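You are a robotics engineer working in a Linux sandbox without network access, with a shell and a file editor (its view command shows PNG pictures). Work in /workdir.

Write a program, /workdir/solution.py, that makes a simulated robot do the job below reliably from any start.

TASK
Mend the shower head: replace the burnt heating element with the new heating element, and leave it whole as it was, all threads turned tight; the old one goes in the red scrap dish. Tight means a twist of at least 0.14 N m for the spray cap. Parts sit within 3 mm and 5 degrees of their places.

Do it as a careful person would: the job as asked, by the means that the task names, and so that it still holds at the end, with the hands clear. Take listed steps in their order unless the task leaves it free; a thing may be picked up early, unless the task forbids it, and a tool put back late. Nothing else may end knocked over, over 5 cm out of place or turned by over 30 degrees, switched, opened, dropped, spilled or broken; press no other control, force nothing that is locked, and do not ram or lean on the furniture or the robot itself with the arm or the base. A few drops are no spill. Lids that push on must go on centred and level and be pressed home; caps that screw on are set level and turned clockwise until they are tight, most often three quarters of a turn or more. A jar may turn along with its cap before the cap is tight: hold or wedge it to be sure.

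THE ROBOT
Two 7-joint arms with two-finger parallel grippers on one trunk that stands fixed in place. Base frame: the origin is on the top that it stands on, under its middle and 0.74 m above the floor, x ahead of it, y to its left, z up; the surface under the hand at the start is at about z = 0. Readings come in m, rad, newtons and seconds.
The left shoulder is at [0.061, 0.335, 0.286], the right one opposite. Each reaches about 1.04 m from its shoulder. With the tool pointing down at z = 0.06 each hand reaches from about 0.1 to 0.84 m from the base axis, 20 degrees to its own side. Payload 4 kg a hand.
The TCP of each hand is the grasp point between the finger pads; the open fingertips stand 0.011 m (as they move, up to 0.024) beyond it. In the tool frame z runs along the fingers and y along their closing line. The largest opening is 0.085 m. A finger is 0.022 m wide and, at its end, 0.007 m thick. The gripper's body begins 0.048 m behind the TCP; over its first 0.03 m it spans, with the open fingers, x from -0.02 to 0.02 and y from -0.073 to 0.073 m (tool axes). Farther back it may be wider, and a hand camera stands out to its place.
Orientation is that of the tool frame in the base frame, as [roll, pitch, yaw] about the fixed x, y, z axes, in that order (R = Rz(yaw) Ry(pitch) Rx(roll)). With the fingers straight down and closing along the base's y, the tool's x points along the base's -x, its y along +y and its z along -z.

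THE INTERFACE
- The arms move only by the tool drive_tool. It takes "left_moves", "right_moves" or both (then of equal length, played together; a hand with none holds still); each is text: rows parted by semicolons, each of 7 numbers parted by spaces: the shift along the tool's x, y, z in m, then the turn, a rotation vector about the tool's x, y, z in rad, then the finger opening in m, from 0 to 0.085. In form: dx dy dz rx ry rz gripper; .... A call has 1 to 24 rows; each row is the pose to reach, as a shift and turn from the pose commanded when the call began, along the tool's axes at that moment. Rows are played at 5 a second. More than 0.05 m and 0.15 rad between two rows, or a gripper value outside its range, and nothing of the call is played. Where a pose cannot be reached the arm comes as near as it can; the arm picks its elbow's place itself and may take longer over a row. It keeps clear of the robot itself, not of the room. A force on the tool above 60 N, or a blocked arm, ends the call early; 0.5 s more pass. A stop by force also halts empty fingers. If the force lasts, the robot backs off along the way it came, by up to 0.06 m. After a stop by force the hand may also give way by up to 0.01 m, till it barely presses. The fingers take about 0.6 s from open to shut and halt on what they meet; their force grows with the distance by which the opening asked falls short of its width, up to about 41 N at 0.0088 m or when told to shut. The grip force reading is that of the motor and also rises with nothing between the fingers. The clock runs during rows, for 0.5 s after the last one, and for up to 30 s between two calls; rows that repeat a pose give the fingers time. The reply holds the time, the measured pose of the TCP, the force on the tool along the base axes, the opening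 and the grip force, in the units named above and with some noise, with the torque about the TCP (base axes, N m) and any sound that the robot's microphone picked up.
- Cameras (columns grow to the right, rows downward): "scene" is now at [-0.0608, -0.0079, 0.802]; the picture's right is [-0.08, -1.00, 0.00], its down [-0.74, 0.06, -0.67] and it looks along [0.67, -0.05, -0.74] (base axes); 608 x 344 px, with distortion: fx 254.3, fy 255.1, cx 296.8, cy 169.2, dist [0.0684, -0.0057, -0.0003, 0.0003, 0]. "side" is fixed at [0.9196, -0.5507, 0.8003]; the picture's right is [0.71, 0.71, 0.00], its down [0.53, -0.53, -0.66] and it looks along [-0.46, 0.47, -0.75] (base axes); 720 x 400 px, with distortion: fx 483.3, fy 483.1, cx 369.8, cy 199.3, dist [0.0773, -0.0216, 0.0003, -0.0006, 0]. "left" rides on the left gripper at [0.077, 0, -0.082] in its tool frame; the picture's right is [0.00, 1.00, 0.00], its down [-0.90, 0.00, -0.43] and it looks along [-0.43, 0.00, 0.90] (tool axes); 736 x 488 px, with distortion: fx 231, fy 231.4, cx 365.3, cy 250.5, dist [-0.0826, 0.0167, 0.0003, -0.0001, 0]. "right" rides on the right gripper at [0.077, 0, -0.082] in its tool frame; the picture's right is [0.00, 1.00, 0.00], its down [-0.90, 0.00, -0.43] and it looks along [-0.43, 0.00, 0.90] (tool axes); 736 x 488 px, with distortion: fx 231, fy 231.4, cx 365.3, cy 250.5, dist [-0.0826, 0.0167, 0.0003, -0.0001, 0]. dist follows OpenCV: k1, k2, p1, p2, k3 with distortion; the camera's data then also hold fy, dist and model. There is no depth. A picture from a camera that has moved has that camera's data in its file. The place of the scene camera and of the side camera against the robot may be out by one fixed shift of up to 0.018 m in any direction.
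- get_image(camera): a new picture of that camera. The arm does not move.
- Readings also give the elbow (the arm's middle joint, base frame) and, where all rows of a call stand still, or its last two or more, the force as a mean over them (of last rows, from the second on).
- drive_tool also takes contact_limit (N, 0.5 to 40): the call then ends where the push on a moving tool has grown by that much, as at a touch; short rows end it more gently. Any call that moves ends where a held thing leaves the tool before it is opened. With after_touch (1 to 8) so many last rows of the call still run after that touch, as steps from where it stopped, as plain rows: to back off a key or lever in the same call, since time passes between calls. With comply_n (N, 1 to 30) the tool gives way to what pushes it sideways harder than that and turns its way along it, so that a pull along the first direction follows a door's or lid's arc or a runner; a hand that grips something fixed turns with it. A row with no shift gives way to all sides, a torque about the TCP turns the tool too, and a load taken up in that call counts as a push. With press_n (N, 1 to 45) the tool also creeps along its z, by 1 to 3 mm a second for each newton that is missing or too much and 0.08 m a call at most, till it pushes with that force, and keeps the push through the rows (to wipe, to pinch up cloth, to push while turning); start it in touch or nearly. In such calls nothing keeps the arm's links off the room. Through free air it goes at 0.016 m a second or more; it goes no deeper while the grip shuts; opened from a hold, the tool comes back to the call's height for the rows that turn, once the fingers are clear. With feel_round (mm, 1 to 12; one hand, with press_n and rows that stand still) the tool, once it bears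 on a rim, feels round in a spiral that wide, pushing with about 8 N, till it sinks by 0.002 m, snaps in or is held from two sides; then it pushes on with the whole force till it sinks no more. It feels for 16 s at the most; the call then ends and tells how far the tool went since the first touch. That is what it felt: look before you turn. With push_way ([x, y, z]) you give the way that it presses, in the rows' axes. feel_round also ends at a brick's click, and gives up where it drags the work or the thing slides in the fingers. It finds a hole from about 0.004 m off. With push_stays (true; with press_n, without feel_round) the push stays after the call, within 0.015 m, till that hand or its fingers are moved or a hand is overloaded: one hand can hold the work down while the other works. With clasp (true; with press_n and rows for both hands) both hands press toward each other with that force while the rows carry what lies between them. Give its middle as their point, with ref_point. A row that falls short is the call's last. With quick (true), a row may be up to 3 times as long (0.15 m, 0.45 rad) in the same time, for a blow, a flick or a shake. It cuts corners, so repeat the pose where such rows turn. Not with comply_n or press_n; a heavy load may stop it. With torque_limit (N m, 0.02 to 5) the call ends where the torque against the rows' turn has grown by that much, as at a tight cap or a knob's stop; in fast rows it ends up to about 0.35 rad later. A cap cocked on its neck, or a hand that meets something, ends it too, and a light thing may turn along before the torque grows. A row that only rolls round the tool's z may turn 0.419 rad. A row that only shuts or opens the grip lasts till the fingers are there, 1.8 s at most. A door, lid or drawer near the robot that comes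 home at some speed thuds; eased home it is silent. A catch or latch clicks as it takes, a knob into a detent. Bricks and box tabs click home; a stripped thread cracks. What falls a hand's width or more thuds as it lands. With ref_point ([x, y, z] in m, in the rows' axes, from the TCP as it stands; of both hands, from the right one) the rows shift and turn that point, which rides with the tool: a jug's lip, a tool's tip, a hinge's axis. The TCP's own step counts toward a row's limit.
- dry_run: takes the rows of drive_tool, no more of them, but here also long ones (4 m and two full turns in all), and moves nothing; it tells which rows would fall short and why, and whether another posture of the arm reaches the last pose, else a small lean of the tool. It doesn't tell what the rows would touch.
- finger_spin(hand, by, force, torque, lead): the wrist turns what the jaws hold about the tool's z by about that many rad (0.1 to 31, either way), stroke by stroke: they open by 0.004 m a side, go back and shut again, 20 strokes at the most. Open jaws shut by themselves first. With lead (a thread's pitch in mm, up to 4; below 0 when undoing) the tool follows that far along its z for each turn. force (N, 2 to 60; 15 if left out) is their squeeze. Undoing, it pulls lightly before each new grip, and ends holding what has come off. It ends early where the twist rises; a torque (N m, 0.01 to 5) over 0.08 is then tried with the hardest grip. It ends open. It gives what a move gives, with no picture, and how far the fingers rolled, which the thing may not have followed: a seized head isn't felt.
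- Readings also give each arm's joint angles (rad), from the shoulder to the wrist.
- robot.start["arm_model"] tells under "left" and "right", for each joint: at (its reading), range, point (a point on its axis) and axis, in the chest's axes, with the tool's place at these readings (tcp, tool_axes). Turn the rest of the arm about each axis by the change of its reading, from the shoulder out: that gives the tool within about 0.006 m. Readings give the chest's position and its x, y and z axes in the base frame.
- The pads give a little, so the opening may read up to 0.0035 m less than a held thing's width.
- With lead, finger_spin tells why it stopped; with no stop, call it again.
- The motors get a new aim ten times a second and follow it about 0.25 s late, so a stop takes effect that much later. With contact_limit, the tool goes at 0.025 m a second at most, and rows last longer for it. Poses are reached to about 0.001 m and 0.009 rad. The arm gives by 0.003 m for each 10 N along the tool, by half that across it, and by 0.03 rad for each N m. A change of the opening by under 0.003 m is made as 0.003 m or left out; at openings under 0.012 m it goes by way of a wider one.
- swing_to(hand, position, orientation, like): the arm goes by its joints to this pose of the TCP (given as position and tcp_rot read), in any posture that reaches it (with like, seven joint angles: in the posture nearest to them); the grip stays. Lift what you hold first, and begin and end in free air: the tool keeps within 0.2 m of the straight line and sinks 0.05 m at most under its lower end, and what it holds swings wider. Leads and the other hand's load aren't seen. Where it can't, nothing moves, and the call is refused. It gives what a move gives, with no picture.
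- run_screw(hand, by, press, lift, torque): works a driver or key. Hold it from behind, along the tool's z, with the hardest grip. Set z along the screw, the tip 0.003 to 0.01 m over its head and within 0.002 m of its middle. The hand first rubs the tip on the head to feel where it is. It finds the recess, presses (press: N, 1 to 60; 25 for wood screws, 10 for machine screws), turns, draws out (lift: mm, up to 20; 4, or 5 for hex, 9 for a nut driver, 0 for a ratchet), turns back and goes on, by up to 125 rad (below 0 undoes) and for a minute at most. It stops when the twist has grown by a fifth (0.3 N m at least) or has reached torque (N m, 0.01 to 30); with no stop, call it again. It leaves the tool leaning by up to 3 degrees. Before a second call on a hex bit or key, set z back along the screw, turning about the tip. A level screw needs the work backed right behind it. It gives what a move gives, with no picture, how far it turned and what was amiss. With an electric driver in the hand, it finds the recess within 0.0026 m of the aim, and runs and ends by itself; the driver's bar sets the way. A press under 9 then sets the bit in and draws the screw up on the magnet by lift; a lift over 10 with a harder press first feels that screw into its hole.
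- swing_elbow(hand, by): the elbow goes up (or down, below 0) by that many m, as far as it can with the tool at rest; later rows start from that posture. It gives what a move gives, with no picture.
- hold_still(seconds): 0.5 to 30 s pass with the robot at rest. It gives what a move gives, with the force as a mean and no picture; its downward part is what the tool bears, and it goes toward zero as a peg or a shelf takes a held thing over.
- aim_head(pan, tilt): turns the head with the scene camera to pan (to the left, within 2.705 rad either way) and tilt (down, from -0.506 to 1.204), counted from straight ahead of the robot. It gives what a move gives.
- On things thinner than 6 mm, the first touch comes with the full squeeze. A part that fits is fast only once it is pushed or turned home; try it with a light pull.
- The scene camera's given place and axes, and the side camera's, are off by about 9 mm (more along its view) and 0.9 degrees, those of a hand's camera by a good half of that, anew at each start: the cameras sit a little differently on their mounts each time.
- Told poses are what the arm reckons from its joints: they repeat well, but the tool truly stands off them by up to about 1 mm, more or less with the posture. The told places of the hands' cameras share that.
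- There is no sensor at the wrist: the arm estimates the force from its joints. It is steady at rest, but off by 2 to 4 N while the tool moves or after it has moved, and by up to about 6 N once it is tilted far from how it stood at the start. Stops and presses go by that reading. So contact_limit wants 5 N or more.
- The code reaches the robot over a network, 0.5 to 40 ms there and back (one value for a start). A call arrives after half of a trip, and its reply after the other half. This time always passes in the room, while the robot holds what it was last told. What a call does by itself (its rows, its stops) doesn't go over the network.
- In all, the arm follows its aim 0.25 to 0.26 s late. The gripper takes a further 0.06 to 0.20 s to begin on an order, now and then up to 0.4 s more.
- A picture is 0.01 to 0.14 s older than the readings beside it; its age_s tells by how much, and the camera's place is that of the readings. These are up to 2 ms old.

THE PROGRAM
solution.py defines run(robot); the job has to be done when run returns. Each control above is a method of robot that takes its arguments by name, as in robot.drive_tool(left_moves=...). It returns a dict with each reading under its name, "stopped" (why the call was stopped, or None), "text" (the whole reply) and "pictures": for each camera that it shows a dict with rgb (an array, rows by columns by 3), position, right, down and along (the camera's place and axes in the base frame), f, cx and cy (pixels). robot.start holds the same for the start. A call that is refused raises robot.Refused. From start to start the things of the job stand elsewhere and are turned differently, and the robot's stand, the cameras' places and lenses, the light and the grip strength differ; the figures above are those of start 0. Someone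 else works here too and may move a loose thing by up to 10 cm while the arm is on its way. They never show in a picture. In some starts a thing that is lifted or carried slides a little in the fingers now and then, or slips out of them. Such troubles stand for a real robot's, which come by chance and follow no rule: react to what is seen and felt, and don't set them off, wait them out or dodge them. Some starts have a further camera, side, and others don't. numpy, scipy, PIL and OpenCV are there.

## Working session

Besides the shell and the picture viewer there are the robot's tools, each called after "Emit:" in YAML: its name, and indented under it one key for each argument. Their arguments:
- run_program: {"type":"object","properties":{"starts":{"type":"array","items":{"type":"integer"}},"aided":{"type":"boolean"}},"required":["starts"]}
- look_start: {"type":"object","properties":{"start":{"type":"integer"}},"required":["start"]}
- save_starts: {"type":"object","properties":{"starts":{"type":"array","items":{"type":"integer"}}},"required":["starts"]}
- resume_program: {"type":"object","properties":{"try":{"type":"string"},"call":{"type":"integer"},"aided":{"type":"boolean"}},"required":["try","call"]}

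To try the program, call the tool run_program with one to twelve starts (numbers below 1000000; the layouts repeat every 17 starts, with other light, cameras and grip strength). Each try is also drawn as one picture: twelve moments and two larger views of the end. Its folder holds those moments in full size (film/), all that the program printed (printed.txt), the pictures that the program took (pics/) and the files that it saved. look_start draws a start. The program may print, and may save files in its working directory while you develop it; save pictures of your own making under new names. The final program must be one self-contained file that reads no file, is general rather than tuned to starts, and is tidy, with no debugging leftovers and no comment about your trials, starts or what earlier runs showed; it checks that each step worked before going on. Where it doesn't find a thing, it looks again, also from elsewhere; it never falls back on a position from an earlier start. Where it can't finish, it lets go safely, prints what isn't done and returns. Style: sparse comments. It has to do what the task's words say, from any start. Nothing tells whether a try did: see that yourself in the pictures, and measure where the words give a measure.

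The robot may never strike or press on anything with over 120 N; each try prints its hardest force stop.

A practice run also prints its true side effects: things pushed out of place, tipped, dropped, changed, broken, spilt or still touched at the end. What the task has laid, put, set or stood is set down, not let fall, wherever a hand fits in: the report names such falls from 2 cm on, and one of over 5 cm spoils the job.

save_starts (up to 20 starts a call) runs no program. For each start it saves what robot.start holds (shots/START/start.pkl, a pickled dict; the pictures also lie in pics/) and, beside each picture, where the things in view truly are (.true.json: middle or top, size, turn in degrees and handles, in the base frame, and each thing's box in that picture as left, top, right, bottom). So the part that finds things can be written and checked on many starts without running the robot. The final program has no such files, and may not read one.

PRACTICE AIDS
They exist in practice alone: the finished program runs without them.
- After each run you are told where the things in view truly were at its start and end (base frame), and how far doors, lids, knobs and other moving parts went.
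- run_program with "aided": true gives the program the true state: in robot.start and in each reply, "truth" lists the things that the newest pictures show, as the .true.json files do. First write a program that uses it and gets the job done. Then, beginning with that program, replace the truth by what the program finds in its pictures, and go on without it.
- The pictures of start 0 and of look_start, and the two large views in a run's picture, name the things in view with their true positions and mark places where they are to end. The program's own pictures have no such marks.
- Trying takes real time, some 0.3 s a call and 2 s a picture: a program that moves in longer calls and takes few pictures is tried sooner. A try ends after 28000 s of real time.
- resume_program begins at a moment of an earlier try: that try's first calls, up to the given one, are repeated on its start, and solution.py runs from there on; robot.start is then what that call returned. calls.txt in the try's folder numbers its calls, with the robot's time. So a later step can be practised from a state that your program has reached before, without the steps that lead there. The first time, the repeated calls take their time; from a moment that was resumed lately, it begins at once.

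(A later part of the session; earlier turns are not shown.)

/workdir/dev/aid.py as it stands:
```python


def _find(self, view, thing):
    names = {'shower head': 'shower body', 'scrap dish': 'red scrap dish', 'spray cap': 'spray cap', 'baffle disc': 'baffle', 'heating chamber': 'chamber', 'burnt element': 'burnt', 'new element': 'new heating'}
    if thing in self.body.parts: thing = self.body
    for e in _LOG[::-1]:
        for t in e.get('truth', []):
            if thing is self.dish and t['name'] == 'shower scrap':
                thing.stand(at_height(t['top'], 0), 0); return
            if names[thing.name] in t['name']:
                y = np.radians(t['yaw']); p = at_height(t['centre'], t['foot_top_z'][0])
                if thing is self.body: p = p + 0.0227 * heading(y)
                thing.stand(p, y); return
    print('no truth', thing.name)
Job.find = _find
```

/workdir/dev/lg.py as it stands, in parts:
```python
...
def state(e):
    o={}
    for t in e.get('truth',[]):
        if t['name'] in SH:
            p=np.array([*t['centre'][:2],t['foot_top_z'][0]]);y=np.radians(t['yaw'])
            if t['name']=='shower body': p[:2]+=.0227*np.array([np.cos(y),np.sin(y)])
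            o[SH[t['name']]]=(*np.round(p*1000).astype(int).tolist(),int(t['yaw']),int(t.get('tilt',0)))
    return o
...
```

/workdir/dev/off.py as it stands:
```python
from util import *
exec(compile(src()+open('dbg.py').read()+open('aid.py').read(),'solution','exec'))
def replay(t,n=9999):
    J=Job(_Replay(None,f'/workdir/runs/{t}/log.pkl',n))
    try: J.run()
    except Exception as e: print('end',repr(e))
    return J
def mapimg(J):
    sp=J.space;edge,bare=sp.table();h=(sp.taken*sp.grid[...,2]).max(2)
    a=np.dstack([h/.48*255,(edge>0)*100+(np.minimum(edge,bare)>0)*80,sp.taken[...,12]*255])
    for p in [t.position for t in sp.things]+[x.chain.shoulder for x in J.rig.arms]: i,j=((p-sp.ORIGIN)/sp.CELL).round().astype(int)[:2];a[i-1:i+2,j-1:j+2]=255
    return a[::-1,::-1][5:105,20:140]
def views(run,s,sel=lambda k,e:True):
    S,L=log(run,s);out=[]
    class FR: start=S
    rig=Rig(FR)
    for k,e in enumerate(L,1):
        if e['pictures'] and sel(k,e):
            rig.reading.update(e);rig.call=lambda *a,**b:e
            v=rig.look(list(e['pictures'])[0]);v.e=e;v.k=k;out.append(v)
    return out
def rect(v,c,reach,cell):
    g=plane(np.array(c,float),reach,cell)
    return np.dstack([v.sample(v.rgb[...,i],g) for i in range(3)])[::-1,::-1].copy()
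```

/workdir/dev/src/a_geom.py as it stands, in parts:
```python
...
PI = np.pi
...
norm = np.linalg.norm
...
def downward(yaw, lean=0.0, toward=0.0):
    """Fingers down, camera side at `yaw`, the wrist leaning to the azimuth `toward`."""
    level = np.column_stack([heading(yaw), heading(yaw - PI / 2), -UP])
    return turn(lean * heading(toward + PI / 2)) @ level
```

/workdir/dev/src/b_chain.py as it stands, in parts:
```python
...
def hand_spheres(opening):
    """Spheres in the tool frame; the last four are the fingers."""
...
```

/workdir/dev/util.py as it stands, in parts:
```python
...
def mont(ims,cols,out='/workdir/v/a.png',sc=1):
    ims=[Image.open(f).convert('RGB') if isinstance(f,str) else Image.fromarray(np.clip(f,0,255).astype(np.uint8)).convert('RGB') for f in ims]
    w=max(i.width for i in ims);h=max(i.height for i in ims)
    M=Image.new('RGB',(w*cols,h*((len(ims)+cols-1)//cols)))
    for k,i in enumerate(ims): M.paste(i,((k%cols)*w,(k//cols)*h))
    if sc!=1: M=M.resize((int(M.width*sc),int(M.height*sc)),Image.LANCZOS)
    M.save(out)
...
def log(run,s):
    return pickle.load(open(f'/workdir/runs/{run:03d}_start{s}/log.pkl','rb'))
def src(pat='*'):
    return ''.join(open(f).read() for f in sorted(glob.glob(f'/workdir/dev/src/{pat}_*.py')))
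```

```bash
cd /workdir/dev; python lg.py 28 6 228 262 | cut -c1-170; echo; python lg.py 28 5 124 146 | cut -c1-170
```

```text
228 366 locate/look/look r 595.8 -141.4 92.9 y-49 w37.6 F-1,-0,-1   
229 367 take/close_on/move r 616.8 -166.3 94.0 y-49 w37.6 F1,-0,-0   
230 368 close_on/settle/move r 616.9 -166.4 53.1 y-49 w37.6 F0,0,-0   
231 369 close_on/settle/move r 616.9 -166.4 53.4 y-49 w37.6 F0,0,-0   
232 369 close_on/settle/move r 616.9 -165.4 53.5 y-49 w37.6 F0,0,0   
233 370 close_on/settle/move r 616.9 -165.5 53.3 y-49 w37.6 F0,0,0   
234 371 close_on/settle/move r 616.8 -166.7 53.4 y-49 w37.6 F0,-0,-1   
235 372 take/close_on/grip r 616.8 -166.7 53.5 y-49 w14.0 F0,-0,-1   N(616,-166,0,-49,1)
236 372 close_on/look/look r 616.8 -166.7 53.5 y-49 w14.0 F0,-0,-1   
237 373 take/move r 617.4 -166.5 88.6 y-49 w14.0 F-0,0,-0   N(617,-166,35,-49,1)
238 374 approach/go/swing r 600.6 -210.3 143.1 y-47 w14.0 F-0,0,-0   N(600,-210,87,-47,0)
239 379 approach/go/swing r 534.8 -304.9 138.5 y26 w14.0 F1,0,-1   N(534,-306,82,26,0)
240 379 locate/look/look r 534.8 -304.9 138.5 y26 w14.0 F1,0,-1   
241 380 fit/move r 564.9 -290.7 138.6 y26 w14.0 F-1,1,-0   N(564,-292,83,26,0)
242 380 fit/look/look r 564.9 -290.7 138.6 y26 w14.0 F-1,1,-0   
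243 381 fit/settle/move r 563.9 -290.6 102.0 y26 w14.0 F0,-0,-1   N(563,-292,46,26,0)
244 382 fit/settle/move r 564.7 -290.6 102.0 y26 w14.0 F0,0,-0   N(564,-292,46,26,0)
245 383 fit/settle/move r 565.1 -291.9 103.2 y26 w14.0 F0,-0,-1   N(564,-293,47,26,0)
246 384 fit/settle/move r 564.9 -290.5 102.9 y26 w14.0 F0,0,-1   N(564,-292,47,26,0)
247 384 fit/settle/move r 564.9 -290.8 101.9 y26 w14.0 F1,-0,-0   N(564,-292,46,26,0)
248 386 fit/move r 565.5 -290.3 98.4 y26 w14.0 F0,-0,0  STOP B(563,-291,0,26,0) N(564,-292,42,26,0)
249 387 fit/move r 564.4 -291.2 103.9 y26 w14.0 F0,0,1   N(563,-292,48,26,0)
250 387 fit/settle/move r 566.3 -290.7 102.4 y26 w14.0 F1,-0,-0   N(565,-292,46,26,0)
251 389 fit/move r 566.6 -289.8 99.1 y26 w14.0 F1,1,-0  STOP N(565,-291,43,26,0)
252 390 fit/move r 566.3 -290.1 105.0 y26 w14.0 F2,0,-1   N(565,-291,49,26,0)
253 390 fit/settle/move r 566.1 -290.4 102.0 y26 w14.0 F1,1,-0   N(565,-291,46,26,0)
254 391 fit/settle/move r 564.9 -290.2 102.3 y26 w14.0 F1,1,-1   N(564,-291,46,26,0)
255 392 fit/settle/move r 566.0 -289.6 102.3 y26 w14.0 F0,1,-0   N(565,-291,46,26,0)
256 393 fit/settle/move r 566.1 -289.9 102.7 y26 w14.0 F0,1,-0   N(565,-291,47,26,0)
257 394 fit/settle/move r 566.0 -289.9 102.6 y26 w14.0 F0,1,-0   
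258 395 fit/move r 565.1 -290.0 97.8 y26 w14.0 F0,0,-1  STOP N(564,-291,42,26,0)
259 396 fit/move r 565.0 -290.1 104.3 y26 w14.0 F2,0,-0   N(564,-291,48,26,0)
260 397 fit/settle/move r 564.3 -289.6 102.1 y26 w14.0 F1,0,0   N(563,-291,46,26,0)
261 397 fit/settle/move r 564.4 -289.6 102.2 y26 w14.0 F1,0,0   
262 398 fit/settle/move r 563.2 -288.7 103.1 y26 w14.0 F0,-1,-0   N(562,-290,47,26,0)

124 206 pull/go/swing l 453.3 51.7 130.3 y15 w68.8 F0,-1,0   
125 206 locate/look/look l 453.3 51.7 130.3 y15 w68.8 F0,-1,0   
126 207 pull/close_on/move l 482.1 59.0 129.8 y15 w68.8 F1,-1,-1   
127 208 close_on/settle/move l 482.5 58.6 89.9 y15 w68.8 F-2,-2,-1   
128 209 close_on/settle/move l 482.6 59.8 90.1 y15 w68.8 F-1,-2,-0   
129 209 close_on/settle/move l 482.6 59.6 90.2 y15 w68.8 F-1,-2,-0   
130 210 close_on/settle/move l 481.3 58.5 90.0 y15 w68.8 F-1,-3,-0   
131 211 close_on/settle/move l 482.4 59.8 90.2 y15 w68.8 F-1,-4,0   
132 213 pull/close_on/grip l 482.3 59.8 90.0 y15 w43.2 F-1,-4,0   
133 213 close_on/look/look l 482.3 59.8 90.0 y15 w43.2 F-1,-4,0   
134 221 pull/go/swing r 500.3 -41.5 108.7 y101 w0.0 F0,2,-2   
135 222 pull/move r 493.1 -4.9 91.3 y99 w0.0 F1,2,-2   
136 225 pull/move r 493.3 -4.1 82.4 y100 w0.0 F1,4,-0  STOP 
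137 226 pull/move l 482.2 59.5 91.6 y15 w43.2 F0,-4,-7   B(482,59,1,27,0) H(482,59,38,27,0)
138 227 pull/move l 482.3 60.1 94.5 y15 w43.2 F1,-4,-11   B(482,60,3,27,1) H(482,60,40,27,1)
139 228 pull/move l 482.1 60.2 97.2 y15 w43.2 F3,-2,-14   B(482,61,5,27,1) H(482,60,43,27,1)
140 229 pull/move l 482.2 60.4 98.8 y15 w43.2 F3,-2,-18   B(482,61,6,27,1) H(482,61,44,27,1)
141 230 pull/move l 481.7 60.9 101.9 y15 w43.2 F3,-2,-20   B(481,63,7,27,3) H(482,62,46,27,3)
142 232 pull/move l 481.6 61.3 105.1 y15 w43.6 F4,-2,-20   B(481,64,7,27,4) H(481,62,48,27,4)
143 233 pull/move l 481.8 59.2 116.0 y15 w44.6 F2,-5,-19   B(479,69,3,27,14) H(481,62,52,27,14)
144 234 pull/move l 481.6 59.6 118.5 y15 w44.6 F1,-5,-21   B(479,70,4,27,15) H(481,62,54,27,15)
145 235 pull/move l 481.3 60.0 120.7 y15 w44.6 F2,-4,-24   B(479,71,6,27,15) H(481,63,56,27,15)
146 236 pull/move l 481.2 60.4 123.0 y15 w44.6 F3,-6,-27   B(478,71,8,27,15) H(481,64,59,27,15)
```

View /workdir/runs/028_start5/film.png

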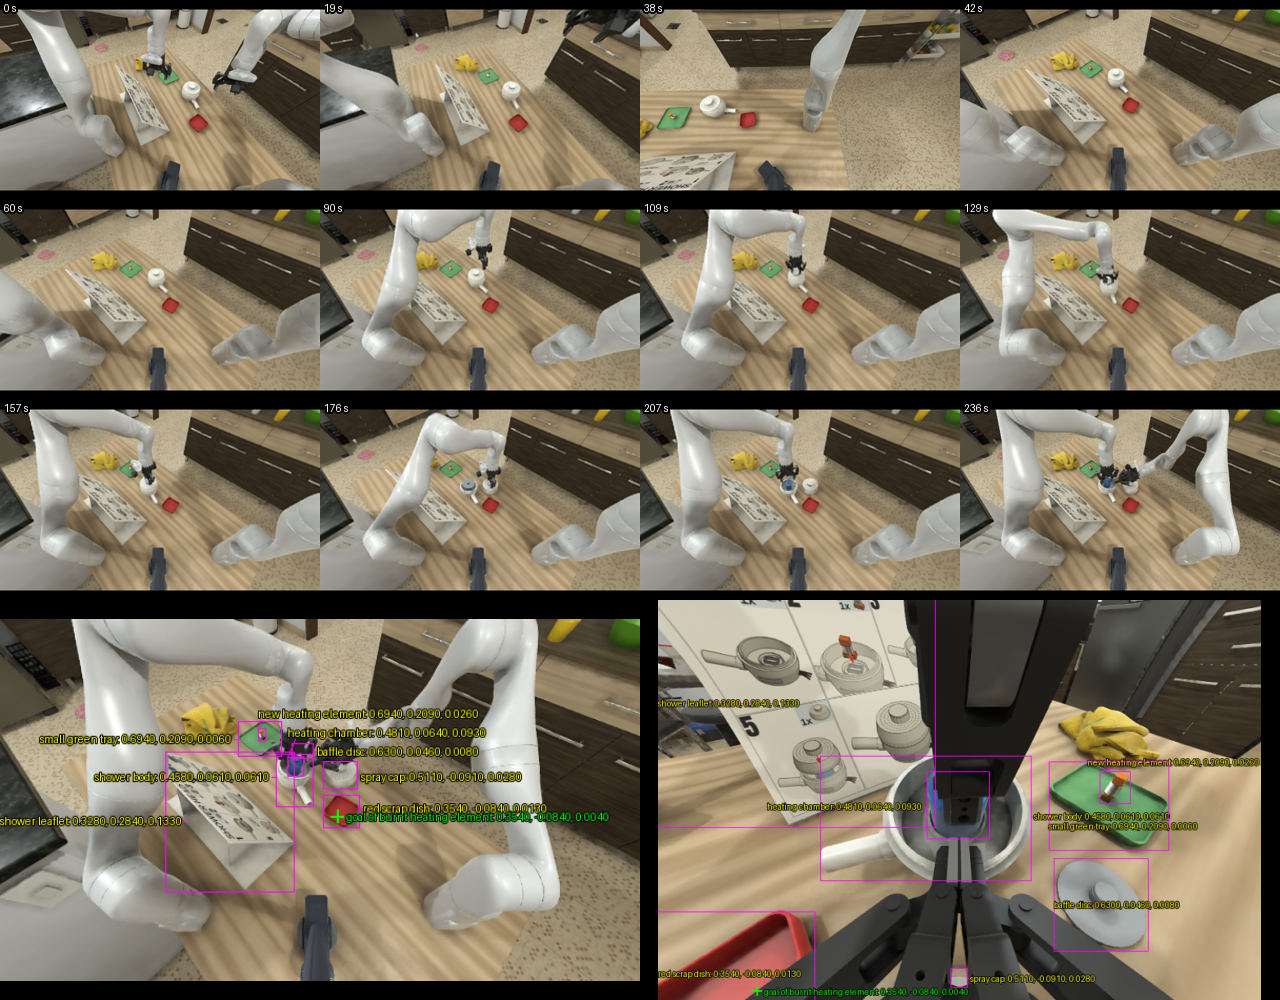

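```bash
cd /workdir/dev; cat > forces.py <<'E'
import sys,os
from lg import *
for d in sorted(glob.glob('/workdir/runs/*/log.pkl')):
    n=d.split('/')[3]; r=int(n[:3])
    if r<int(sys.argv[1]): continue
    S,L=pickle.load(open(d,'rb'));o=[]
    for k,e in enumerate(L):
        side='left' if 'left_moves' in e['args'] else 'right'
        if 'heard: pop' in e['text']: o.append('pop>%.0f'%-L[k-1][side+'_force'][2]+' g%.0f'%L[k-1][side+'_grasp_force'])
        if 'heard: snap' in e['text']: o.append('snap<%s'%e['args'].get('press_n'))
    print(n,*o)
E
python forces.py 23; python lg.py 28 6 262 368 | grep STOP | cut -c1-150
```

```text
023_start16 pop>15 g47
023_start49
024_start49
025_start16
025_start34
025_start36
025_start49
026_start16
026_start34
026_start36
026_start49 pop>28 g37 pop>8 g36 snap<25 snap<35
027_start16 pop>20 g48
027_start34 pop>20 g51 pop>5 g51 snap<25 snap<35
027_start36 pop>23 g46 pop>8 g45 snap<15 snap<45
027_start44 pop>24 g43 pop>6 g42 snap<15 snap<35
028_start1 pop>23 g43 pop>7 g42 snap<25 snap<35
028_start16 pop>16 g47
028_start3
028_start4 pop>15 g50 pop>5 g50 snap<25 snap<25
028_start5
028_start6 pop>18 g50 pop>6 g50
028_start7 pop>14 g48 pop>8 g49 snap<15 snap<15
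028_start8 pop>14 g44 pop>6 g44 snap<25 snap<25
265 402 fit/move r 564.1 -289.5 93.4 y26 w14.0 F0,-1,0  STOP N(563,-291,37,26,0)
272 408 fit/move r 563.5 -290.2 98.3 y26 w14.0 F0,0,-0  STOP B(561,-292,0,26,0) N(563,-291,42,26,0)
279 414 fit/move r 563.7 -292.2 98.9 y26 w14.0 F0,0,-1  STOP N(563,-293,43,26,0)
286 420 fit/move r 566.7 -291.7 98.8 y26 w14.0 F-0,0,-1  STOP N(565,-293,43,26,0)
293 426 fit/move r 567.6 -290.9 99.0 y26 w14.0 F1,1,1  STOP N(567,-292,43,26,0)
300 432 fit/move r 567.9 -289.6 98.9 y26 w14.0 F1,-0,-0  STOP N(567,-291,43,26,0)
307 438 fit/move r 565.7 -288.2 98.8 y26 w14.0 F-0,0,0  STOP B(562,-292,0,26,0) N(565,-289,43,26,0)
314 444 fit/move r 565.2 -288.3 99.1 y26 w14.0 F1,1,0  STOP N(564,-289,43,26,0)
321 450 fit/move r 563.5 -287.7 98.8 y26 w14.0 F1,0,0  STOP N(562,-289,43,26,0)
328 456 fit/move r 562.2 -289.6 98.8 y26 w14.0 F0,1,1  STOP N(561,-290,43,26,0)
335 463 fit/move r 561.7 -291.0 98.9 y26 w14.0 F1,0,-2  STOP N(560,-292,43,26,0)
342 468 fit/move r 562.6 -292.2 98.7 y26 w14.0 F1,0,0  STOP N(561,-293,43,26,0)
346 472 fit/move r 563.6 -293.0 99.0 y26 w14.0 F1,0,0  STOP N(562,-294,43,26,0)
353 479 fit/move r 564.4 -293.4 99.0 y26 w14.0 F-0,0,-1  STOP N(563,-295,43,26,0)
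360 485 fit/move r 565.5 -293.6 98.9 y26 w14.0 F1,-0,-1  STOP N(564,-295,43,26,0)
367 491 fit/move r 567.7 -293.1 98.9 y26 w14.0 F1,0,-1  STOP N(567,-294,43,26,0)
```

```bash
cd /workdir/dev; grep -n feel *.py | cut -c1-220; grep -il "feel\|felt" ../runs/*/printed.txt; for f in $(grep -il "feel\|felt" ../runs/*/printed.txt); do echo $f; cut -c1-260 $f | head -40; done; python lg.py 26 49 0 999 pull | cut -c1-150 | sed -n 12,40p
```

```text
e8.py:16:    a.rows([[0]*7]*5, press_n=10, feel_round=4); sh(a, 'feel', ['body', 'cham']); extra(a.last); print(a.last['time_s'])
../runs/016_start16/printed.txt
../runs/016_start16/printed.txt
19 [ 0.4457 -0.2011  0.0892] [-4.4 -0.2 19.5] ['heard: snap']
       burnt heating  [0.446, -0.201, 0.058] y52.0 t0
lift [ 0.445  -0.2006  0.0943] [-0.1  0.7 -3.1] []
       shower body [0.431, -0.218, 0.037] y52.0 t0; burnt heating  [0.445, -0.2, 0.062] y52.0 t0
feel [ 0.4439 -0.2051  0.0917] [1.  1.4 2.2] []
       shower body [0.43, -0.224, 0.033] y52.0 t0; heating chambe [0.444, -0.206, 0.066] y56.0 t0
   > the right tool went since the first touch: [0.0003, -0.0029, -0.0058]
   > stopped in row 5 (right hand): it sank and bears again, or is held from two sides; the commanded pose is now the measured one
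266.3
22 [ 0.4448 -0.2051  0.0911] [-2.4 -0.8 21.3] []
       heating chambe [0.445, -0.206, 0.066] y56.0 t0
25 [ 0.4444 -0.2052  0.0903] [-5.2 -0.9 26.1] ['heard: snap']
       heating chambe [0.444, -0.206, 0.065] y56.0 t0
lift [ 0.4444 -0.2052  0.0962] [-0.2  0.6 -3.8] []
       shower body [0.43, -0.224, 0.038] y52.0 t0; heating chambe [0.444, -0.206, 0.07] y56.0 t0
145 229 pull/close_on/grip r 348.2 18.0 90.3 y135 w44.0 F2,3,-1   
146 229 close_on/look/look r 348.2 18.0 90.3 y135 w44.0 F2,3,-1   
147 232 pull/go/swing l 426.1 83.6 109.5 y40 w0.0 F-1,1,-2   
148 234 pull/move l 398.0 61.1 90.6 y40 w0.0 F-0,1,-2   
149 236 pull/move l 398.9 60.5 83.2 y40 w0.0 F-0,-0,-0  STOP 
150 237 pull/move r 347.9 17.4 91.8 y135 w44.0 F2,3,-8   B(347,17,1,110,0) H(347,18,37,110,0)
151 238 pull/move r 348.1 17.4 94.2 y135 w44.0 F1,3,-12   B(347,17,3,110,1) H(347,18,40,110,1)
152 239 pull/move r 348.5 17.4 97.1 y135 w44.0 F2,3,-17   B(347,17,4,110,2) H(348,17,42,110,1)
153 240 pull/move r 348.4 17.5 99.9 y135 w44.0 F2,2,-20   B(346,16,5,110,3) H(347,17,44,110,3)
154 241 pull/move r 347.9 16.8 103.1 y135 w44.4 F3,1,-22   B(344,15,6,110,5) H(347,17,46,110,5)
155 243 pull/move r 348.2 17.9 112.2 y135 w45.1 F4,1,-20   B(340,12,4,110,12) H(346,16,50,110,12)
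156 244 pull/move r 348.5 18.1 115.7 y135 w45.5 F5,4,-23   B(340,12,4,109,14) H(346,16,51,109,14)
157 245 pull/move r 348.7 17.9 118.5 y135 w45.5 F5,4,-25   B(339,11,5,109,16) H(346,16,53,109,16)
158 246 pull/move r 348.3 17.2 121.0 y135 w45.5 F6,5,-28   B(338,10,7,109,16) H(345,15,56,109,16)
159 247 pull/move r 347.7 17.5 136.5 y135 w45.5 F3,1,-2   B(334,15,0,113,0) H(346,16,71,109,15)
160 248 pull/move r 347.7 17.6 147.3 y135 w45.5 F2,1,-3   H(345,15,82,109,15)
161 249 pull/move l 398.3 60.2 95.2 y40 w0.0 F0,0,-2   
162 250 pull/move l 426.7 85.0 109.3 y40 w0.0 F-1,-1,-1   
163 255 pull/go/swing l 178.8 637.6 600.2 y69 w0.0 F-1,1,-2   
172 265 pull/grip r 344.8 -194.6 108.7 y135 w38.1 F2,0,-2   
173 266 pull/grip l 179.1 637.8 599.7 y69 w0.0 F-1,0,-2   
174 269 pull/go/swing r 358.1 -9.3 129.5 y110 w38.1 F1,-0,-3   
175 269 locate/look/look r 358.1 -9.3 129.5 y110 w38.1 F1,-0,-3   O(335,15,36,113,0)
176 270 pull/go/move r 346.4 -13.6 129.6 y113 w38.1 F2,-1,-1   
177 270 locate/look/look r 346.4 -13.6 129.6 y113 w38.1 F2,-1,-1   
178 271 pull/close_on/move r 333.8 15.2 129.8 y113 w38.1 F1,-0,-1   
179 272 close_on/settle/move r 334.3 15.4 89.2 y113 w38.1 F0,-1,-2   
180 272 close_on/settle/move r 334.2 14.3 89.5 y113 w38.1 F-0,-0,-1   
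181 273 close_on/settle/move r 334.4 15.5 89.7 y113 w38.1 F-0,0,-1   
```

```bash
cd /workdir/dev; cat > events.py <<'E'
import sys,os
from lg import *
def events(S,L):
    prev=state(S);held={};out=[]
    for k,e in enumerate(L,1):
        st=state(e)
        for n,v in st.items():
            p=np.array(v[:3])/1000;inh=None;near=False
            for side in ('left','right'):
                R=Rotation.from_euler('xyz',e[side+'_tcp_rot']).as_matrix();o=(p-e[side+'_position'])@R
                near|=np.linalg.norm(o[:2])<.03 and o[2]<.14
                if e[side+'_grasp_force']>20 and e[side+'_grip_width']>.005 and np.linalg.norm(o[:2])<.03 and 0<o[2]<.085 and n!='B':
                    inh=np.r_[o*1000,v[3]-np.degrees(np.arctan2(R[1,0],R[0,0])),v[4]]
            w='/'.join(e['who'][:1]+e['who'][-2:])
            if inh is not None:
                if n in held:
                    d=inh-held[n];d[3]=(d[3]+180)%360-180
                    if np.linalg.norm(d[:3])>1.9 or abs(d[3])>3 or abs(d[4])>2: out.append(f'{k} {w} SLIDE {n} {d.round(1)}');held[n]=inh
                else: held[n]=inh
            else:
                was=held.pop(n,None)
                if n in prev:
                    d=np.array(v)-prev[n];d[3]=(d[3]+180)%360-180
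                    if (np.linalg.norm(d[:3])>4 or abs(d[3])>6 or abs(d[4])>5) and (was is not None or not near) and not (n in 'DHON' and v[2]>30 and was is None): out.append(f'{k} {w} {"DROP" if was is not None else "MOVED"} {n} {prev[n]}->{v}')
        prev.update(st)
    return out
if __name__=='__main__':
  for d in sorted(glob.glob('/workdir/runs/*/log.pkl')):
    n=d.split('/')[3]; r=int(n[:3])
    if r<int(sys.argv[1]): continue
    print(n,*events(*pickle.load(open(d,'rb'))),sep='\n   ')
E
python events.py 25
```

```text
025_start16
025_start34
025_start36
025_start49
026_start16
   49 unscrew/screw/twist SLIDE C [ 1.4  1.3 -2.8 -2.2  0. ]
026_start34
   93 unscrew/screw/twist SLIDE C [ 1.1 -0.5 -3.3 -5.   0. ]
   104 park/go/swing SLIDE C [-1.3 -0.3  1.6 -0.8  1. ]
   105 park/go/swing SLIDE C [ 0.9 -0.6 -2.1  0.4 -1. ]
026_start36
026_start49
   93 unscrew/screw/twist SLIDE C [ 1.2  0.5 -2.4 -1.2  0. ]
   153 pull/pull/move SLIDE H [ 0.4 -0.   1.6  0.1  3. ]
   155 pull/pull/move SLIDE H [-0.6 -1.7  6.3 -0.1  9. ]
   156 pull/pull/move SLIDE H [ 0.2 -0.2  2.5 -1.   2. ]
   170 park/release/grip DROP H (342, -196, -2, 109, 15)->(336, -202, 0, 111, 0)
   201 discard/lower/move SLIDE R [ -0.3   0.5 -12.1   0.1   0. ]
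   248 fit/fit/move SLIDE N [ -0.4  -0.3 -11.1   0.    0. ]
   269 fit/go/swing SLIDE D [0.3 0.3 2.1 0.4 2. ]
   270 fit/go/swing SLIDE D [ 0.3  0.3 -1.7  3.7 -2. ]
   323 tighten/screw/twist SLIDE N [  0.7   0.2  -1.1 102.3   0. ]
   334 tighten/screw/twist SLIDE N [-0.2 -0.4 -1.8 24.4  0. ]
   345 tighten/screw/twist SLIDE N [ 0.5 -0.7 -3.2 12.8  0. ]
   345 tighten/screw/twist SLIDE C [ 0.5 -0.8 -3.2  3.8  0. ]
027_start16
   60 unscrew/screw/twist SLIDE C [ 1.4  0.6 -2.7 -2.8  0. ]
   75 park/go/swing SLIDE C [0.4 0.8 1.7 0.5 2. ]
   78 park/lower/move SLIDE C [-1.6 -1.3 -0.9 -0.7 -1. ]
027_start34
   95 unscrew/screw/twist SLIDE C [ 1.1  0.1 -2.9 -4.   0. ]
   158 pull/pull/move SLIDE H [-0.1 -1.   2.3 -2.1  3. ]
   204 discard/lower/move SLIDE R [ -1.1   0.1 -11.9   0.1   0. ]
   258 fit/fit/move SLIDE N [ -1.   -1.2 -12.2  -0.5   0. ]
   261 fit/fit SLIDE N [ 0.7  0.  -6.4 -0.3  0. ]
   261 fit/fit SLIDE H [ 0.   0.9 -5.1 -0.8  0. ]
   327 tighten/screw/twist SLIDE N [ 1.4  0.3 -0.8 99.   0. ]
   338 tighten/screw/twist SLIDE N [ 1.4  1.1 -3.  25.2  0. ]
   338 tighten/screw/twist SLIDE C [ 0.6  0.1 -2.  -0.8  0. ]
   340 tighten/screw/twist SLIDE N [ 0.8 -1.3 -1.5 12.6  0. ]
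   340 tighten/screw/twist SLIDE C [ 1.2 -0.4 -1.5  0.6  0. ]
027_start36
   94 unscrew/screw/twist SLIDE C [ 1.7 -0.7 -2.7  2.2  0. ]
   155 pull/pull/move SLIDE H [-0.1  1.3  1.4 -0.9  1. ]
   157 pull/pull/move SLIDE H [-0.5 -0.1  1.3 -1.   3. ]
   203 discard/lower/move SLIDE R [ -0.3  -0.7 -12.5  -0.5   0. ]
   256 fit/fit/move SLIDE N [ -0.2   0.1 -11.2   0.1   0. ]
   258 fit/fit SLIDE N [ 1.8 -0.8 -1.4  0.   0. ]
   259 fit/fit SLIDE N [  0.9   0.3 -10.7   0.1   0. ]
   259 fit/fit SLIDE H [  1.2   0.1 -11.4   6.2   1. ]
   260 fit/fit SLIDE N [  0.3   0.2 -10.6   1.1   0. ]
   260 fit/fit SLIDE H [ 1.2 -0.3 -9.6  1.1 -1. ]
   312 fit/settle/move SLIDE C [ 1.5 -0.   1.3  0.2  1. ]
   314 fit/fit/move SLIDE C [-1.4  0.7 -1.5 -1.6 -1. ]
   334 tighten/screw/twist SLIDE N [ 0.2  0.1 -1.  68.6  0. ]
   344 tighten/screw/twist SLIDE N [-0.1  0.1 -0.1  7.6  0. ]
   346 tighten/screw/twist SLIDE N [ 0.8 -1.  -1.8 25.3  0. ]
   357 tighten/screw/twist SLIDE N [-0.4 -0.4 -1.3  8.8  0. ]
027_start44
   59 unscrew/screw/twist SLIDE C [ 1.2 -0.8 -3.6 -1.3  0. ]
   114 pull/pull/move SLIDE H [-0.4  1.4  1.8  0.2  3. ]
   151 discard/go/swing SLIDE O [-0.9  0.7  0.5 -0.   3. ]
   152 discard/go/swing SLIDE O [-2.7 -0.4  1.1  0.7  5. ]
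   158 discard/lower/move SLIDE R [  3.5   0.7 -12.3   0.6   0. ]
   159 discard/release/grip DROP O (126, -161, 4, 67, 8)->(124, -164, 4, 67, 0)
   228 fit/settle/move SLIDE N [ 0.  -0.1  2.3  0.   0. ]
   231 fit/fit/move SLIDE N [  0.   -0.2 -12.7   0.    0. ]
   234 fit/fit SLIDE N [ 0.4 -0.6 -4.6 -0.6  0. ]
   234 fit/fit SLIDE H [ 0.1 -1.9 -3.4 -0.2  0. ]
   278 fit/go/swing SLIDE C [ 0.4  1.8  0.  -3.4  0. ]
   302 tighten/regrip/move SLIDE C [-0.   1.8 -0.8 -0.7  0. ]
   311 tighten/screw/twist SLIDE N [ 0.2  0.7 -1.2 25.2  0. ]
   318 tighten/screw/twist SLIDE N [ 0.3  0.5 -2.5 17.   0. ]
   318 tighten/screw/twist SLIDE C [ 0.2  0.5 -2.5  6.   0. ]
028_start1
   60 unscrew/screw/twist SLIDE C [ 1.3  0.1 -3.6 -0.4  0. ]
   120 pull/pull/move SLIDE H [ 0.3  0.6  2.4 -1.   3. ]
   121 pull/pull/move SLIDE H [-0.2 -0.9  1.1  0.1  3. ]
   122 pull/pull/move SLIDE H [ 0.5 -0.5  2.7  1.   2. ]
   123 pull/pull/move SLIDE H [-0.8 -0.9  5.8  1.1  8. ]
   136 park/release/grip DROP H (268, -62, -3, 85, 16)->(262, -68, 0, 79, 0)
   167 discard/lower/move SLIDE R [  0.6  -1.4 -12.6  -0.2   0. ]
   218 fit/fit/move SLIDE N [ -0.9  -0.3 -11.4  -0.5   0. ]
   221 fit/fit SLIDE N [ 0.3  0.6 -1.8 -0.1  0. ]
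   291 tighten/screw/twist SLIDE N [ 0.6  0.3 -2.4 25.3  0. ]
   291 tighten/screw/twist SLIDE C [ 1.3  0.6 -1.9 -0.6  0. ]
   293 tighten/screw/twist SLIDE N [ 0.4 -0.1 -2.2 13.9  0. ]
   293 tighten/screw/twist SLIDE C [ 0.3 -0.1 -2.2  0.9  0. ]
028_start16
   60 unscrew/screw/twist SLIDE C [ 0.9  0.4 -2.8 -3.2  0. ]
   75 park/go/swing SLIDE C [-0.  -0.3  2.3 -0.3  2. ]
   76 park/go/swing SLIDE C [-0.1 -0.9 -2.3  0.8 -2. ]
   122 pull/pull/move MOVED B (444, -198, 7, 53, 2)->(451, -201, 0, 53, 0)
028_start3
   97 unscrew/screw/twist SLIDE C [ 0.2  0.6 -1.9 -2.4  0. ]
028_start4
   78 fetch/go/swing SLIDE N [ 2.7 -2.2  4.  -1.9 10. ]
   79 fetch/go/swing SLIDE N [ -2.9   2.6  -3.5   1.6 -11. ]
   203 discard/lower/move SLIDE R [  0.9  -0.1 -13.    0.    0. ]
   255 fit/fit/move SLIDE N [  0.6  -0.  -11.5   0.    0. ]
   326 tighten/screw/twist SLIDE N [ 0.2  0.2 -0.1 13.2  0. ]
   328 tighten/screw/twist SLIDE N [ 2.   0.1 -3.4 25.6  0. ]
   328 tighten/screw/twist SLIDE C [ 1.9  0.3 -2.5  2.8  0. ]
   339 tighten/screw/twist SLIDE N [ 0.3  0.5 -0.4 14.   0. ]
   378 put_back/go/swing SLIDE N [-0.4  0.1  0.7 -0.   3. ]
   378 put_back/go/swing SLIDE C [-0.6  0.2  3.7 -0.   3. ]
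   379 put_back/go/swing SLIDE N [ 1.2  0.2 -1.3  0.1 -3. ]
   379 put_back/go/swing SLIDE C [ 1.5  0.1 -4.3  0.1 -3. ]
028_start5
   74 unscrew/screw/twist SLIDE C [ 0.8  0.6 -3.4 -6.   0. ]
   95 park/go/swing SLIDE C [-0.9  0.3  2.8 -0.5  2. ]
   96 park/go/swing SLIDE C [-0.5 -0.3 -2.8 -0.  -2. ]
   141 pull/pull/move SLIDE H [-0.  -0.5  1.9 -0.2  3. ]
   143 pull/pull/move SLIDE H [-0.7 -2.1  8.1  0.2 11. ]
028_start6
   80 fetch/go/swing SLIDE N [ 3.3 -1.1  3.  -1.   8. ]
   81 fetch/go/swing SLIDE N [-2.4  0.1 -2.4  0.7 -9. ]
   103 unscrew/screw/twist SLIDE C [ 1.7  0.6 -1.4 -2.   0. ]
   177 pull/pull/move SLIDE H [ 0.6  0.2  1.7 -0.1  3. ]
   223 discard/lower/move SLIDE R [  1.1   0.2 -12.    0.4   0. ]
   238 fit/go/swing SLIDE N [ 0.1  0.3  2.6  0.3 -1. ]
028_start7
   59 fetch/lower/move SLIDE N [-0.   0.2  2.3  0.1  2. ]
   78 unscrew/screw/twist SLIDE C [ 0.4  0.9 -3.3 -4.   0. ]
   138 pull/pull/move SLIDE H [ 0.6 -0.2  1.8  1.   3. ]
   179 discard/lower/move SLIDE R [  1.3  -0.3 -12.4  -0.4   0. ]
   222 fit/go/swing SLIDE H [-0.4 -0.   1.   5.3  2. ]
   230 fit/fit/move SLIDE N [  0.9   0.5 -11.9   0.5   0. ]
   298 tighten/screw/twist SLIDE N [  1.5  -0.1  -0.9 142.2   0. ]
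   309 tighten/screw/twist SLIDE N [ 0.2  0.3 -4.5 25.2  0. ]
   309 tighten/screw/twist SLIDE C [ 0.1  0.2 -3.5  1.2  0. ]
   316 tighten/screw/twist SLIDE N [ 0.2  0.5 -0.5 10.   0. ]
028_start8
   99 unscrew/screw/twist SLIDE C [ 2.1  0.7 -3.3 -0.1  0. ]
   202 discard/lower/move SLIDE R [  0.4   0.3 -11.2   0.1   0. ]
   263 fit/settle/move SLIDE N [1.1 0.8 1.4 0.  0. ]
   265 fit/settle/move SLIDE N [-1.3 -0.7 -1.6  0.   0. ]
   266 fit/fit/move SLIDE N [  0.7   0.1 -11.    0.6   0. ]
   332 tighten/screw/twist SLIDE N [ 0.1  0.3 -0.4 19.3  0. ]
   339 tighten/screw/twist SLIDE N [ 0.8  0.3 -2.8 25.   0. ]
   339 tighten/screw/twist SLIDE C [ 0.7  0.3 -1.8 -4.   0. ]
   347 tighten/screw/twist SLIDE N [-1.  -0.4 -1.5 19.1  0. ]
   366 put_back/go/swing SLIDE C [ 0.1 -1.   2.4 -0.4  2. ]
   367 put_back/go/swing SLIDE C [-0.7  0.4 -2.7  0.5 -2. ]
```

```bash
cd /workdir/dev; python lg.py 27 36 256 262 | cut -c1-150; python lg.py 27 34 258 263 | cut -c1-150; python lg.py 27 44 231 236 | cut -c1-150;python lg.py 26 49 248 253 | cut -c1-150; python lg.py 28 1 116 127 | cut -c1-150; python lg.py 28 1 218 223 | cut -c1-150; cat e7.py | head -30
```

```text
256 387 fit/move r 513.5 -125.2 91.9 y151 w44.0 F-2,1,-1  STOP H(513,-126,37,42,1)
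257 388 fit r 514.2 -125.4 91.3 y151 w44.0 F-2,-1,14 T0.15  H(514,-126,37,42,0)
258 390 fit r 515.1 -125.3 90.5 y151 w44.0 F-3,-2,24 T0.20  H(515,-126,36,42,1)
259 391 fit r 515.8 -126.1 79.8 y151 w43.2 F-4,-2,28 T0.13  H(515,-126,37,48,1)
260 393 fit r 517.8 -124.6 69.2 y151 w43.2 F-2,-1,28 T0.06  B(516,-124,0,44,0) N(516,-124,36,43,0) H(516,-124,36,49,0)
261 393 fit/move r 517.8 -124.6 69.2 y151 w43.2 F3,2,13   
262 395 fit/release/grip r 517.5 -124.8 69.1 y151 w68.0 F1,2,-2   
258 402 fit/move r 564.2 -271.4 91.6 y91 w44.0 F0,-1,1  STOP B(564,-272,0,43,0) N(564,-272,36,43,0) H(564,-272,37,43,0)
259 404 fit r 564.7 -271.3 91.5 y91 w44.0 F-4,-2,15 T0.14  H(564,-271,37,43,0)
260 405 fit r 564.9 -271.4 91.3 y92 w44.0 F-6,-2,24 T0.14  H(565,-272,37,43,0)
261 407 fit r 566.8 -271.1 85.2 y92 w44.0 F-5,-2,30 T0.24  B(567,-272,0,43,0) N(567,-271,36,43,0) H(567,-271,36,43,0)
262 408 fit/move r 566.8 -271.2 85.1 y92 w44.0 F0,-1,14   
263 409 fit/release/grip r 566.6 -271.1 85.1 y92 w68.8 F0,-2,1   N(566,-271,36,43,0) H(566,-271,36,43,0)
231 350 fit/move r 334.0 -282.4 91.9 y112 w43.5 F-1,2,1  STOP H(334,-284,37,-29,0)
232 352 fit r 334.6 -282.5 91.6 y112 w43.5 F-3,2,14 T0.21  H(335,-284,37,-29,0)
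233 354 fit r 334.7 -282.4 91.3 y112 w43.5 F-3,3,25 T0.02  
234 355 fit r 334.4 -282.3 87.3 y113 w43.5 F-8,-1,30 T0.40  H(334,-284,36,-29,0)
235 356 fit/move r 334.5 -282.2 87.3 y112 w43.5 F-3,0,5   B(335,-284,0,-28,0) N(335,-284,36,-28,0) H(335,-284,36,-30,0)
236 357 fit/release/grip r 334.5 -282.2 87.2 y112 w68.5 F-2,1,-1   
248 351 fit/move r 334.6 15.3 91.1 y122 w43.3 F2,1,-1  STOP H(334,16,37,112,0)
249 353 fit r 334.7 15.5 90.9 y122 w43.3 F0,-3,15 T0.03  
250 354 fit r 334.8 15.5 90.8 y122 w43.3 F-2,-4,24 T0.04  B(334,16,0,113,0)
251 356 fit r 335.5 16.6 89.6 y122 w43.3 F-4,-7,35 T-0.01  B(335,17,0,113,0) N(335,17,36,113,0) H(335,17,36,112,0)
252 356 fit/move r 335.5 16.6 89.6 y122 w43.3 F-1,-2,14   
253 358 fit/release/grip r 335.3 16.2 89.6 y122 w68.4 F-0,-1,-1   
116 203 pull/move l 304.5 134.2 82.4 y20 w0.0 F1,-3,2  STOP 
117 204 pull/move r 243.4 110.5 91.9 y105 w44.0 F1,1,-7   B(243,111,1,84,0) H(244,111,38,84,0)
118 205 pull/move r 243.1 110.9 93.6 y105 w44.0 F0,-0,-10   B(244,111,2,83,1) H(243,111,39,83,1)
119 206 pull/move r 243.2 110.5 96.5 y105 w44.0 F1,-2,-14   B(242,111,3,84,2) H(243,111,41,84,2)
120 207 pull/move r 242.8 110.3 99.5 y105 w44.0 F2,0,-17   B(242,109,3,83,3) H(243,110,43,83,3)
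121 208 pull/move r 242.7 110.9 102.6 y105 w44.4 F2,1,-18   B(241,108,2,83,6) H(242,110,45,83,6)
122 210 pull/move r 243.4 110.6 106.3 y105 w44.8 F2,3,-18   B(238,107,0,84,8) H(242,110,46,84,8)
123 211 pull/move r 244.9 110.6 116.1 y105 w45.6 F5,2,-20   B(235,106,-2,85,16) H(243,109,50,85,16)
124 212 pull/move r 244.3 110.0 117.8 y105 w45.6 F6,3,-23   B(234,105,-1,85,16) H(242,109,52,85,16)
125 213 pull/move r 242.6 111.4 132.3 y105 w45.6 F0,0,1   B(232,107,0,85,0) H(241,110,66,85,16)
126 214 pull/move r 242.7 111.6 147.3 y105 w45.6 F-1,0,0   H(241,110,81,85,16)
127 215 pull/move l 305.3 133.8 94.6 y20 w0.0 F0,0,2   
218 318 fit/move r 232.7 107.3 91.5 y96 w43.2 F-0,-0,2  STOP N(233,106,36,85,0) H(233,107,37,86,0)
219 320 fit r 232.8 107.4 91.4 y96 w43.2 F-1,-3,15 T0.28  H(234,107,37,86,0)
220 321 fit r 232.8 107.7 91.3 y96 w43.2 F-2,-6,25 T0.29  
221 323 fit r 233.3 109.4 89.7 y96 w43.2 F-3,-5,34 T0.30  B(234,109,0,85,0) N(234,109,36,85,0) H(234,109,36,86,0)
222 323 fit/move r 233.3 109.4 89.7 y96 w43.2 F-1,1,14   H(234,109,36,85,0)
223 325 fit/release/grip r 233.2 109.0 89.7 y96 w68.4 F-1,-0,3   N(234,108,36,85,0) H(234,108,36,85,0)
def axis(o):
    t = truth(o, False)['shower body']; y = np.radians(t['yaw'])
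    return np.array(t['centre'][:2]) + 0.0227 * np.array([np.cos(y), np.sin(y)]), y
def sh(a, tag, N):
    print(tag, a.p, a.get('force'), [l for l in a.last['text'].split('\n') if 'heard' in l]); brief(a.last, N)
def run(robot):
    a = Arm(robot, 'right'); a.grip = 0; b = Arm(robot, 'left'); b.grip = 0
    N = ['body', 'burnt']
    b.move(b.p + [0, 0.03, 0.03]); b.move(b.p + [-0.1, 0.08, 0.25]); a.last = b.last
    c, y = axis(a.last)
    ux = np.array([np.cos(y), np.sin(y)]); uy = np.array([-ux[1], ux[0]])
    for d in (0.003*ux, -0.003*ux, 0.002*ux, -0.002*ux, 0.002*uy, -0.002*uy, 0*ux):
        c, y = axis(a.last)
        a.move([*(c+d), 0.104], down(y)); a.move([*(c+d), 0.104], down(y))
        a.move([*(c+d), 0.088], down(y), step=0.002, contact_limit=5); sh(a, str(d), N)
    for f in (4, 8, 12, 16):
        a.rows([[0]*7]*5, press_n=f); sh(a, f, N)
    a.move(grip=0.04); a.move([*c, 0.15], grip=0.07)
    N = ['body', 'cham']
    p = truth(a.last, False)['heating chamber']['centre'][:2]
    a.move([*p, 0.15], down(0)); a.move([*p, 0.054]); a.move([*p, 0.054], down(0)); a.move(grip=0); a.move([*p, 0.15])
    c, y = axis(a.last); a.move([*c, 0.15])
    for d in (0.003*ux, -0.003*ux, 0.002*ux, -0.002*ux, 0*ux):
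        c, y = axis(a.last)
        a.move([*(c+d), 0.104], down(0)); a.move([*(c+d), 0.104], down(0))
        a.move([*(c+d), 0.088], down(0), step=0.002, contact_limit=5); sh(a, str(d), N)
    for f in (4, 8, 12, 16, 20, 25):
        a.rows([[0]*7]*5, press_n=f); sh(a, f, N)
    a.move(grip=0.07); a.move([*c, 0.15], grip=0.07)
```

```bash
cd /workdir/dev; cat > t9.py <<'E'
from util import *
exec(src())
def hand(p,R,o):
    s=hand_spheres(o);return p+s[:,:3]@R.T,s[:,3]
for op in (0.06,0.036):
  for roll in (0,PI):
    print('opening',op,'roll',roll)
    for lean in (0.7,0.8,0.9,1.0,1.1,1.2,1.3):
        R=downward(roll,lean,0)
        corner=np.array([-np.sign(R[2,0])*0.011,0,0.011])
        p=np.array([0.027,0,0.065])-R@corner
        c,r=hand(p,R,.085);o=[]
        for yaw in np.radians(np.arange(0,181,22.5)):
            g=[]
            for z in (0.09,0.12,0.15):
                c2,r2=hand(np.array([0,0,z]),downward(yaw),op)
                g.append((cdist(c,c2)-r[:,None]-r2).min())
            o.append(min(g)*1000)
        print(lean,np.round(o),'lowest',round((c[:,2]-r)[:-4].min()*1000))
E
python t9.py
```

```text
opening 0.06 roll 0
0.7 [-33. -44. -24. -17. -24. -17.  -6.  -3.   5.] lowest 78
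0.8 [-25. -31. -16.  -9. -16.  -9.  -2.  -2.   7.] lowest 65
0.9 [-15. -19.  -8.  -1.  -7.  -1.   0.  -1.   8.] lowest 52
1.0 [-4. -9.  1.  7.  1.  7.  1.  0.  9.] lowest 39
1.1 [ 7.  1.  1. 10. 10. 10.  1.  1. 11.] lowest 26
1.2 [12.  2.  2. 10. 17. 10.  2.  2. 12.] lowest 13
1.3 [13.  3.  2. 10. 23. 10.  2.  3. 13.] lowest 1
opening 0.06 roll 3.141592653589793
0.7 [-37. -44. -37. -37. -37. -37. -37. -40. -37.] lowest 92
0.8 [-37. -43. -38. -38. -30. -38. -38. -26. -25.] lowest 89
0.9 [-30. -35. -27. -36. -32. -36. -26. -12. -11.] lowest 86
1.0 [-23. -28. -27. -22. -22. -22. -12.   0.   3.] lowest 82
1.1 [-30. -29. -27. -16.  -9.  -8.   1.   1.  11.] lowest 78
1.2 [-34. -33. -33. -10.   4.   6.   2.   2.  12.] lowest 71
1.3 [-24. -30. -25.  -1.  14.  10.   2.   3.  13.] lowest 61
opening 0.036 roll 0
0.7 [-33. -44. -24. -12. -17. -12.   0.   6.   8.] lowest 78
0.8 [-25. -31. -16.  -4.  -9.  -4.   6.   8.  14.] lowest 65
0.9 [-15. -19.  -8.   4.  -1.   4.   8.  11.  15.] lowest 52
1.0 [-4. -9.  1. 12.  8. 12. 10. 12. 16.] lowest 39
1.1 [ 7.  2. 11. 16. 17. 16. 12. 12. 17.] lowest 26
1.2 [18. 13. 13. 17. 24. 17. 13. 13. 18.] lowest 13
1.3 [19. 14. 14. 18. 24. 18. 14. 14. 19.] lowest 1
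opening 0.036 roll 3.141592653589793
0.7 [-37. -44. -37. -37. -37. -37. -37. -38. -37.] lowest 92
0.8 [-37. -43. -35. -43. -33. -43. -31. -25. -25.] lowest 89
0.9 [-30. -35. -27. -31. -28. -31. -20. -11. -11.] lowest 86
1.0 [-23. -28. -27. -17. -16. -16.  -6.   3.   3.] lowest 82
1.1 [-30. -29. -27. -16.  -3.  -2.   8.  12.  15.] lowest 78
1.2 [-34. -33. -33. -10.  10.  12.  13.  13.  18.] lowest 71
1.3 [-24. -30. -25.  -1.  21.  18.  14.  14.  19.] lowest 61
```

View /workdir/runs/028_start3/film.png

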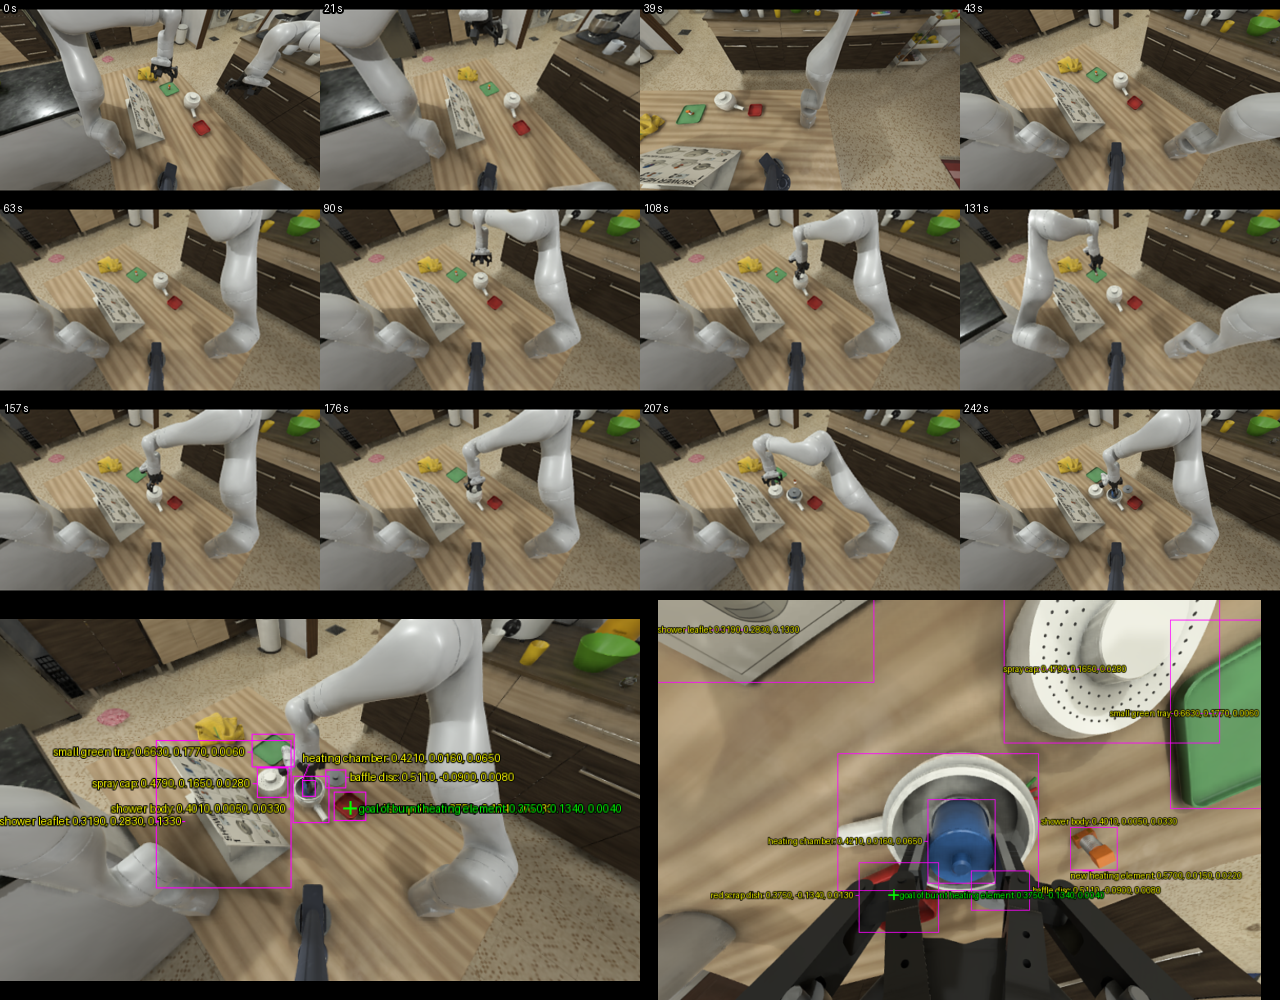

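```bash
cd /workdir/dev; cat > t10.py <<'E'
from off import *
V=views(28,4,lambda k,e:'survey' not in e['who'])
ims=[]
for v in V:
    a=np.ascontiguousarray(v.rgb[60:420,188:548].astype(np.uint8));a=cv2.resize(a,(230,230),interpolation=cv2.INTER_AREA)
    cv2.putText(a,'%d %s'%(v.k,v.e['who'][0]),(2,12),0,.45,(255,255,0));ims.append(a)
mont(ims,8)
E
python t10.py
```

```text
(no output)
```

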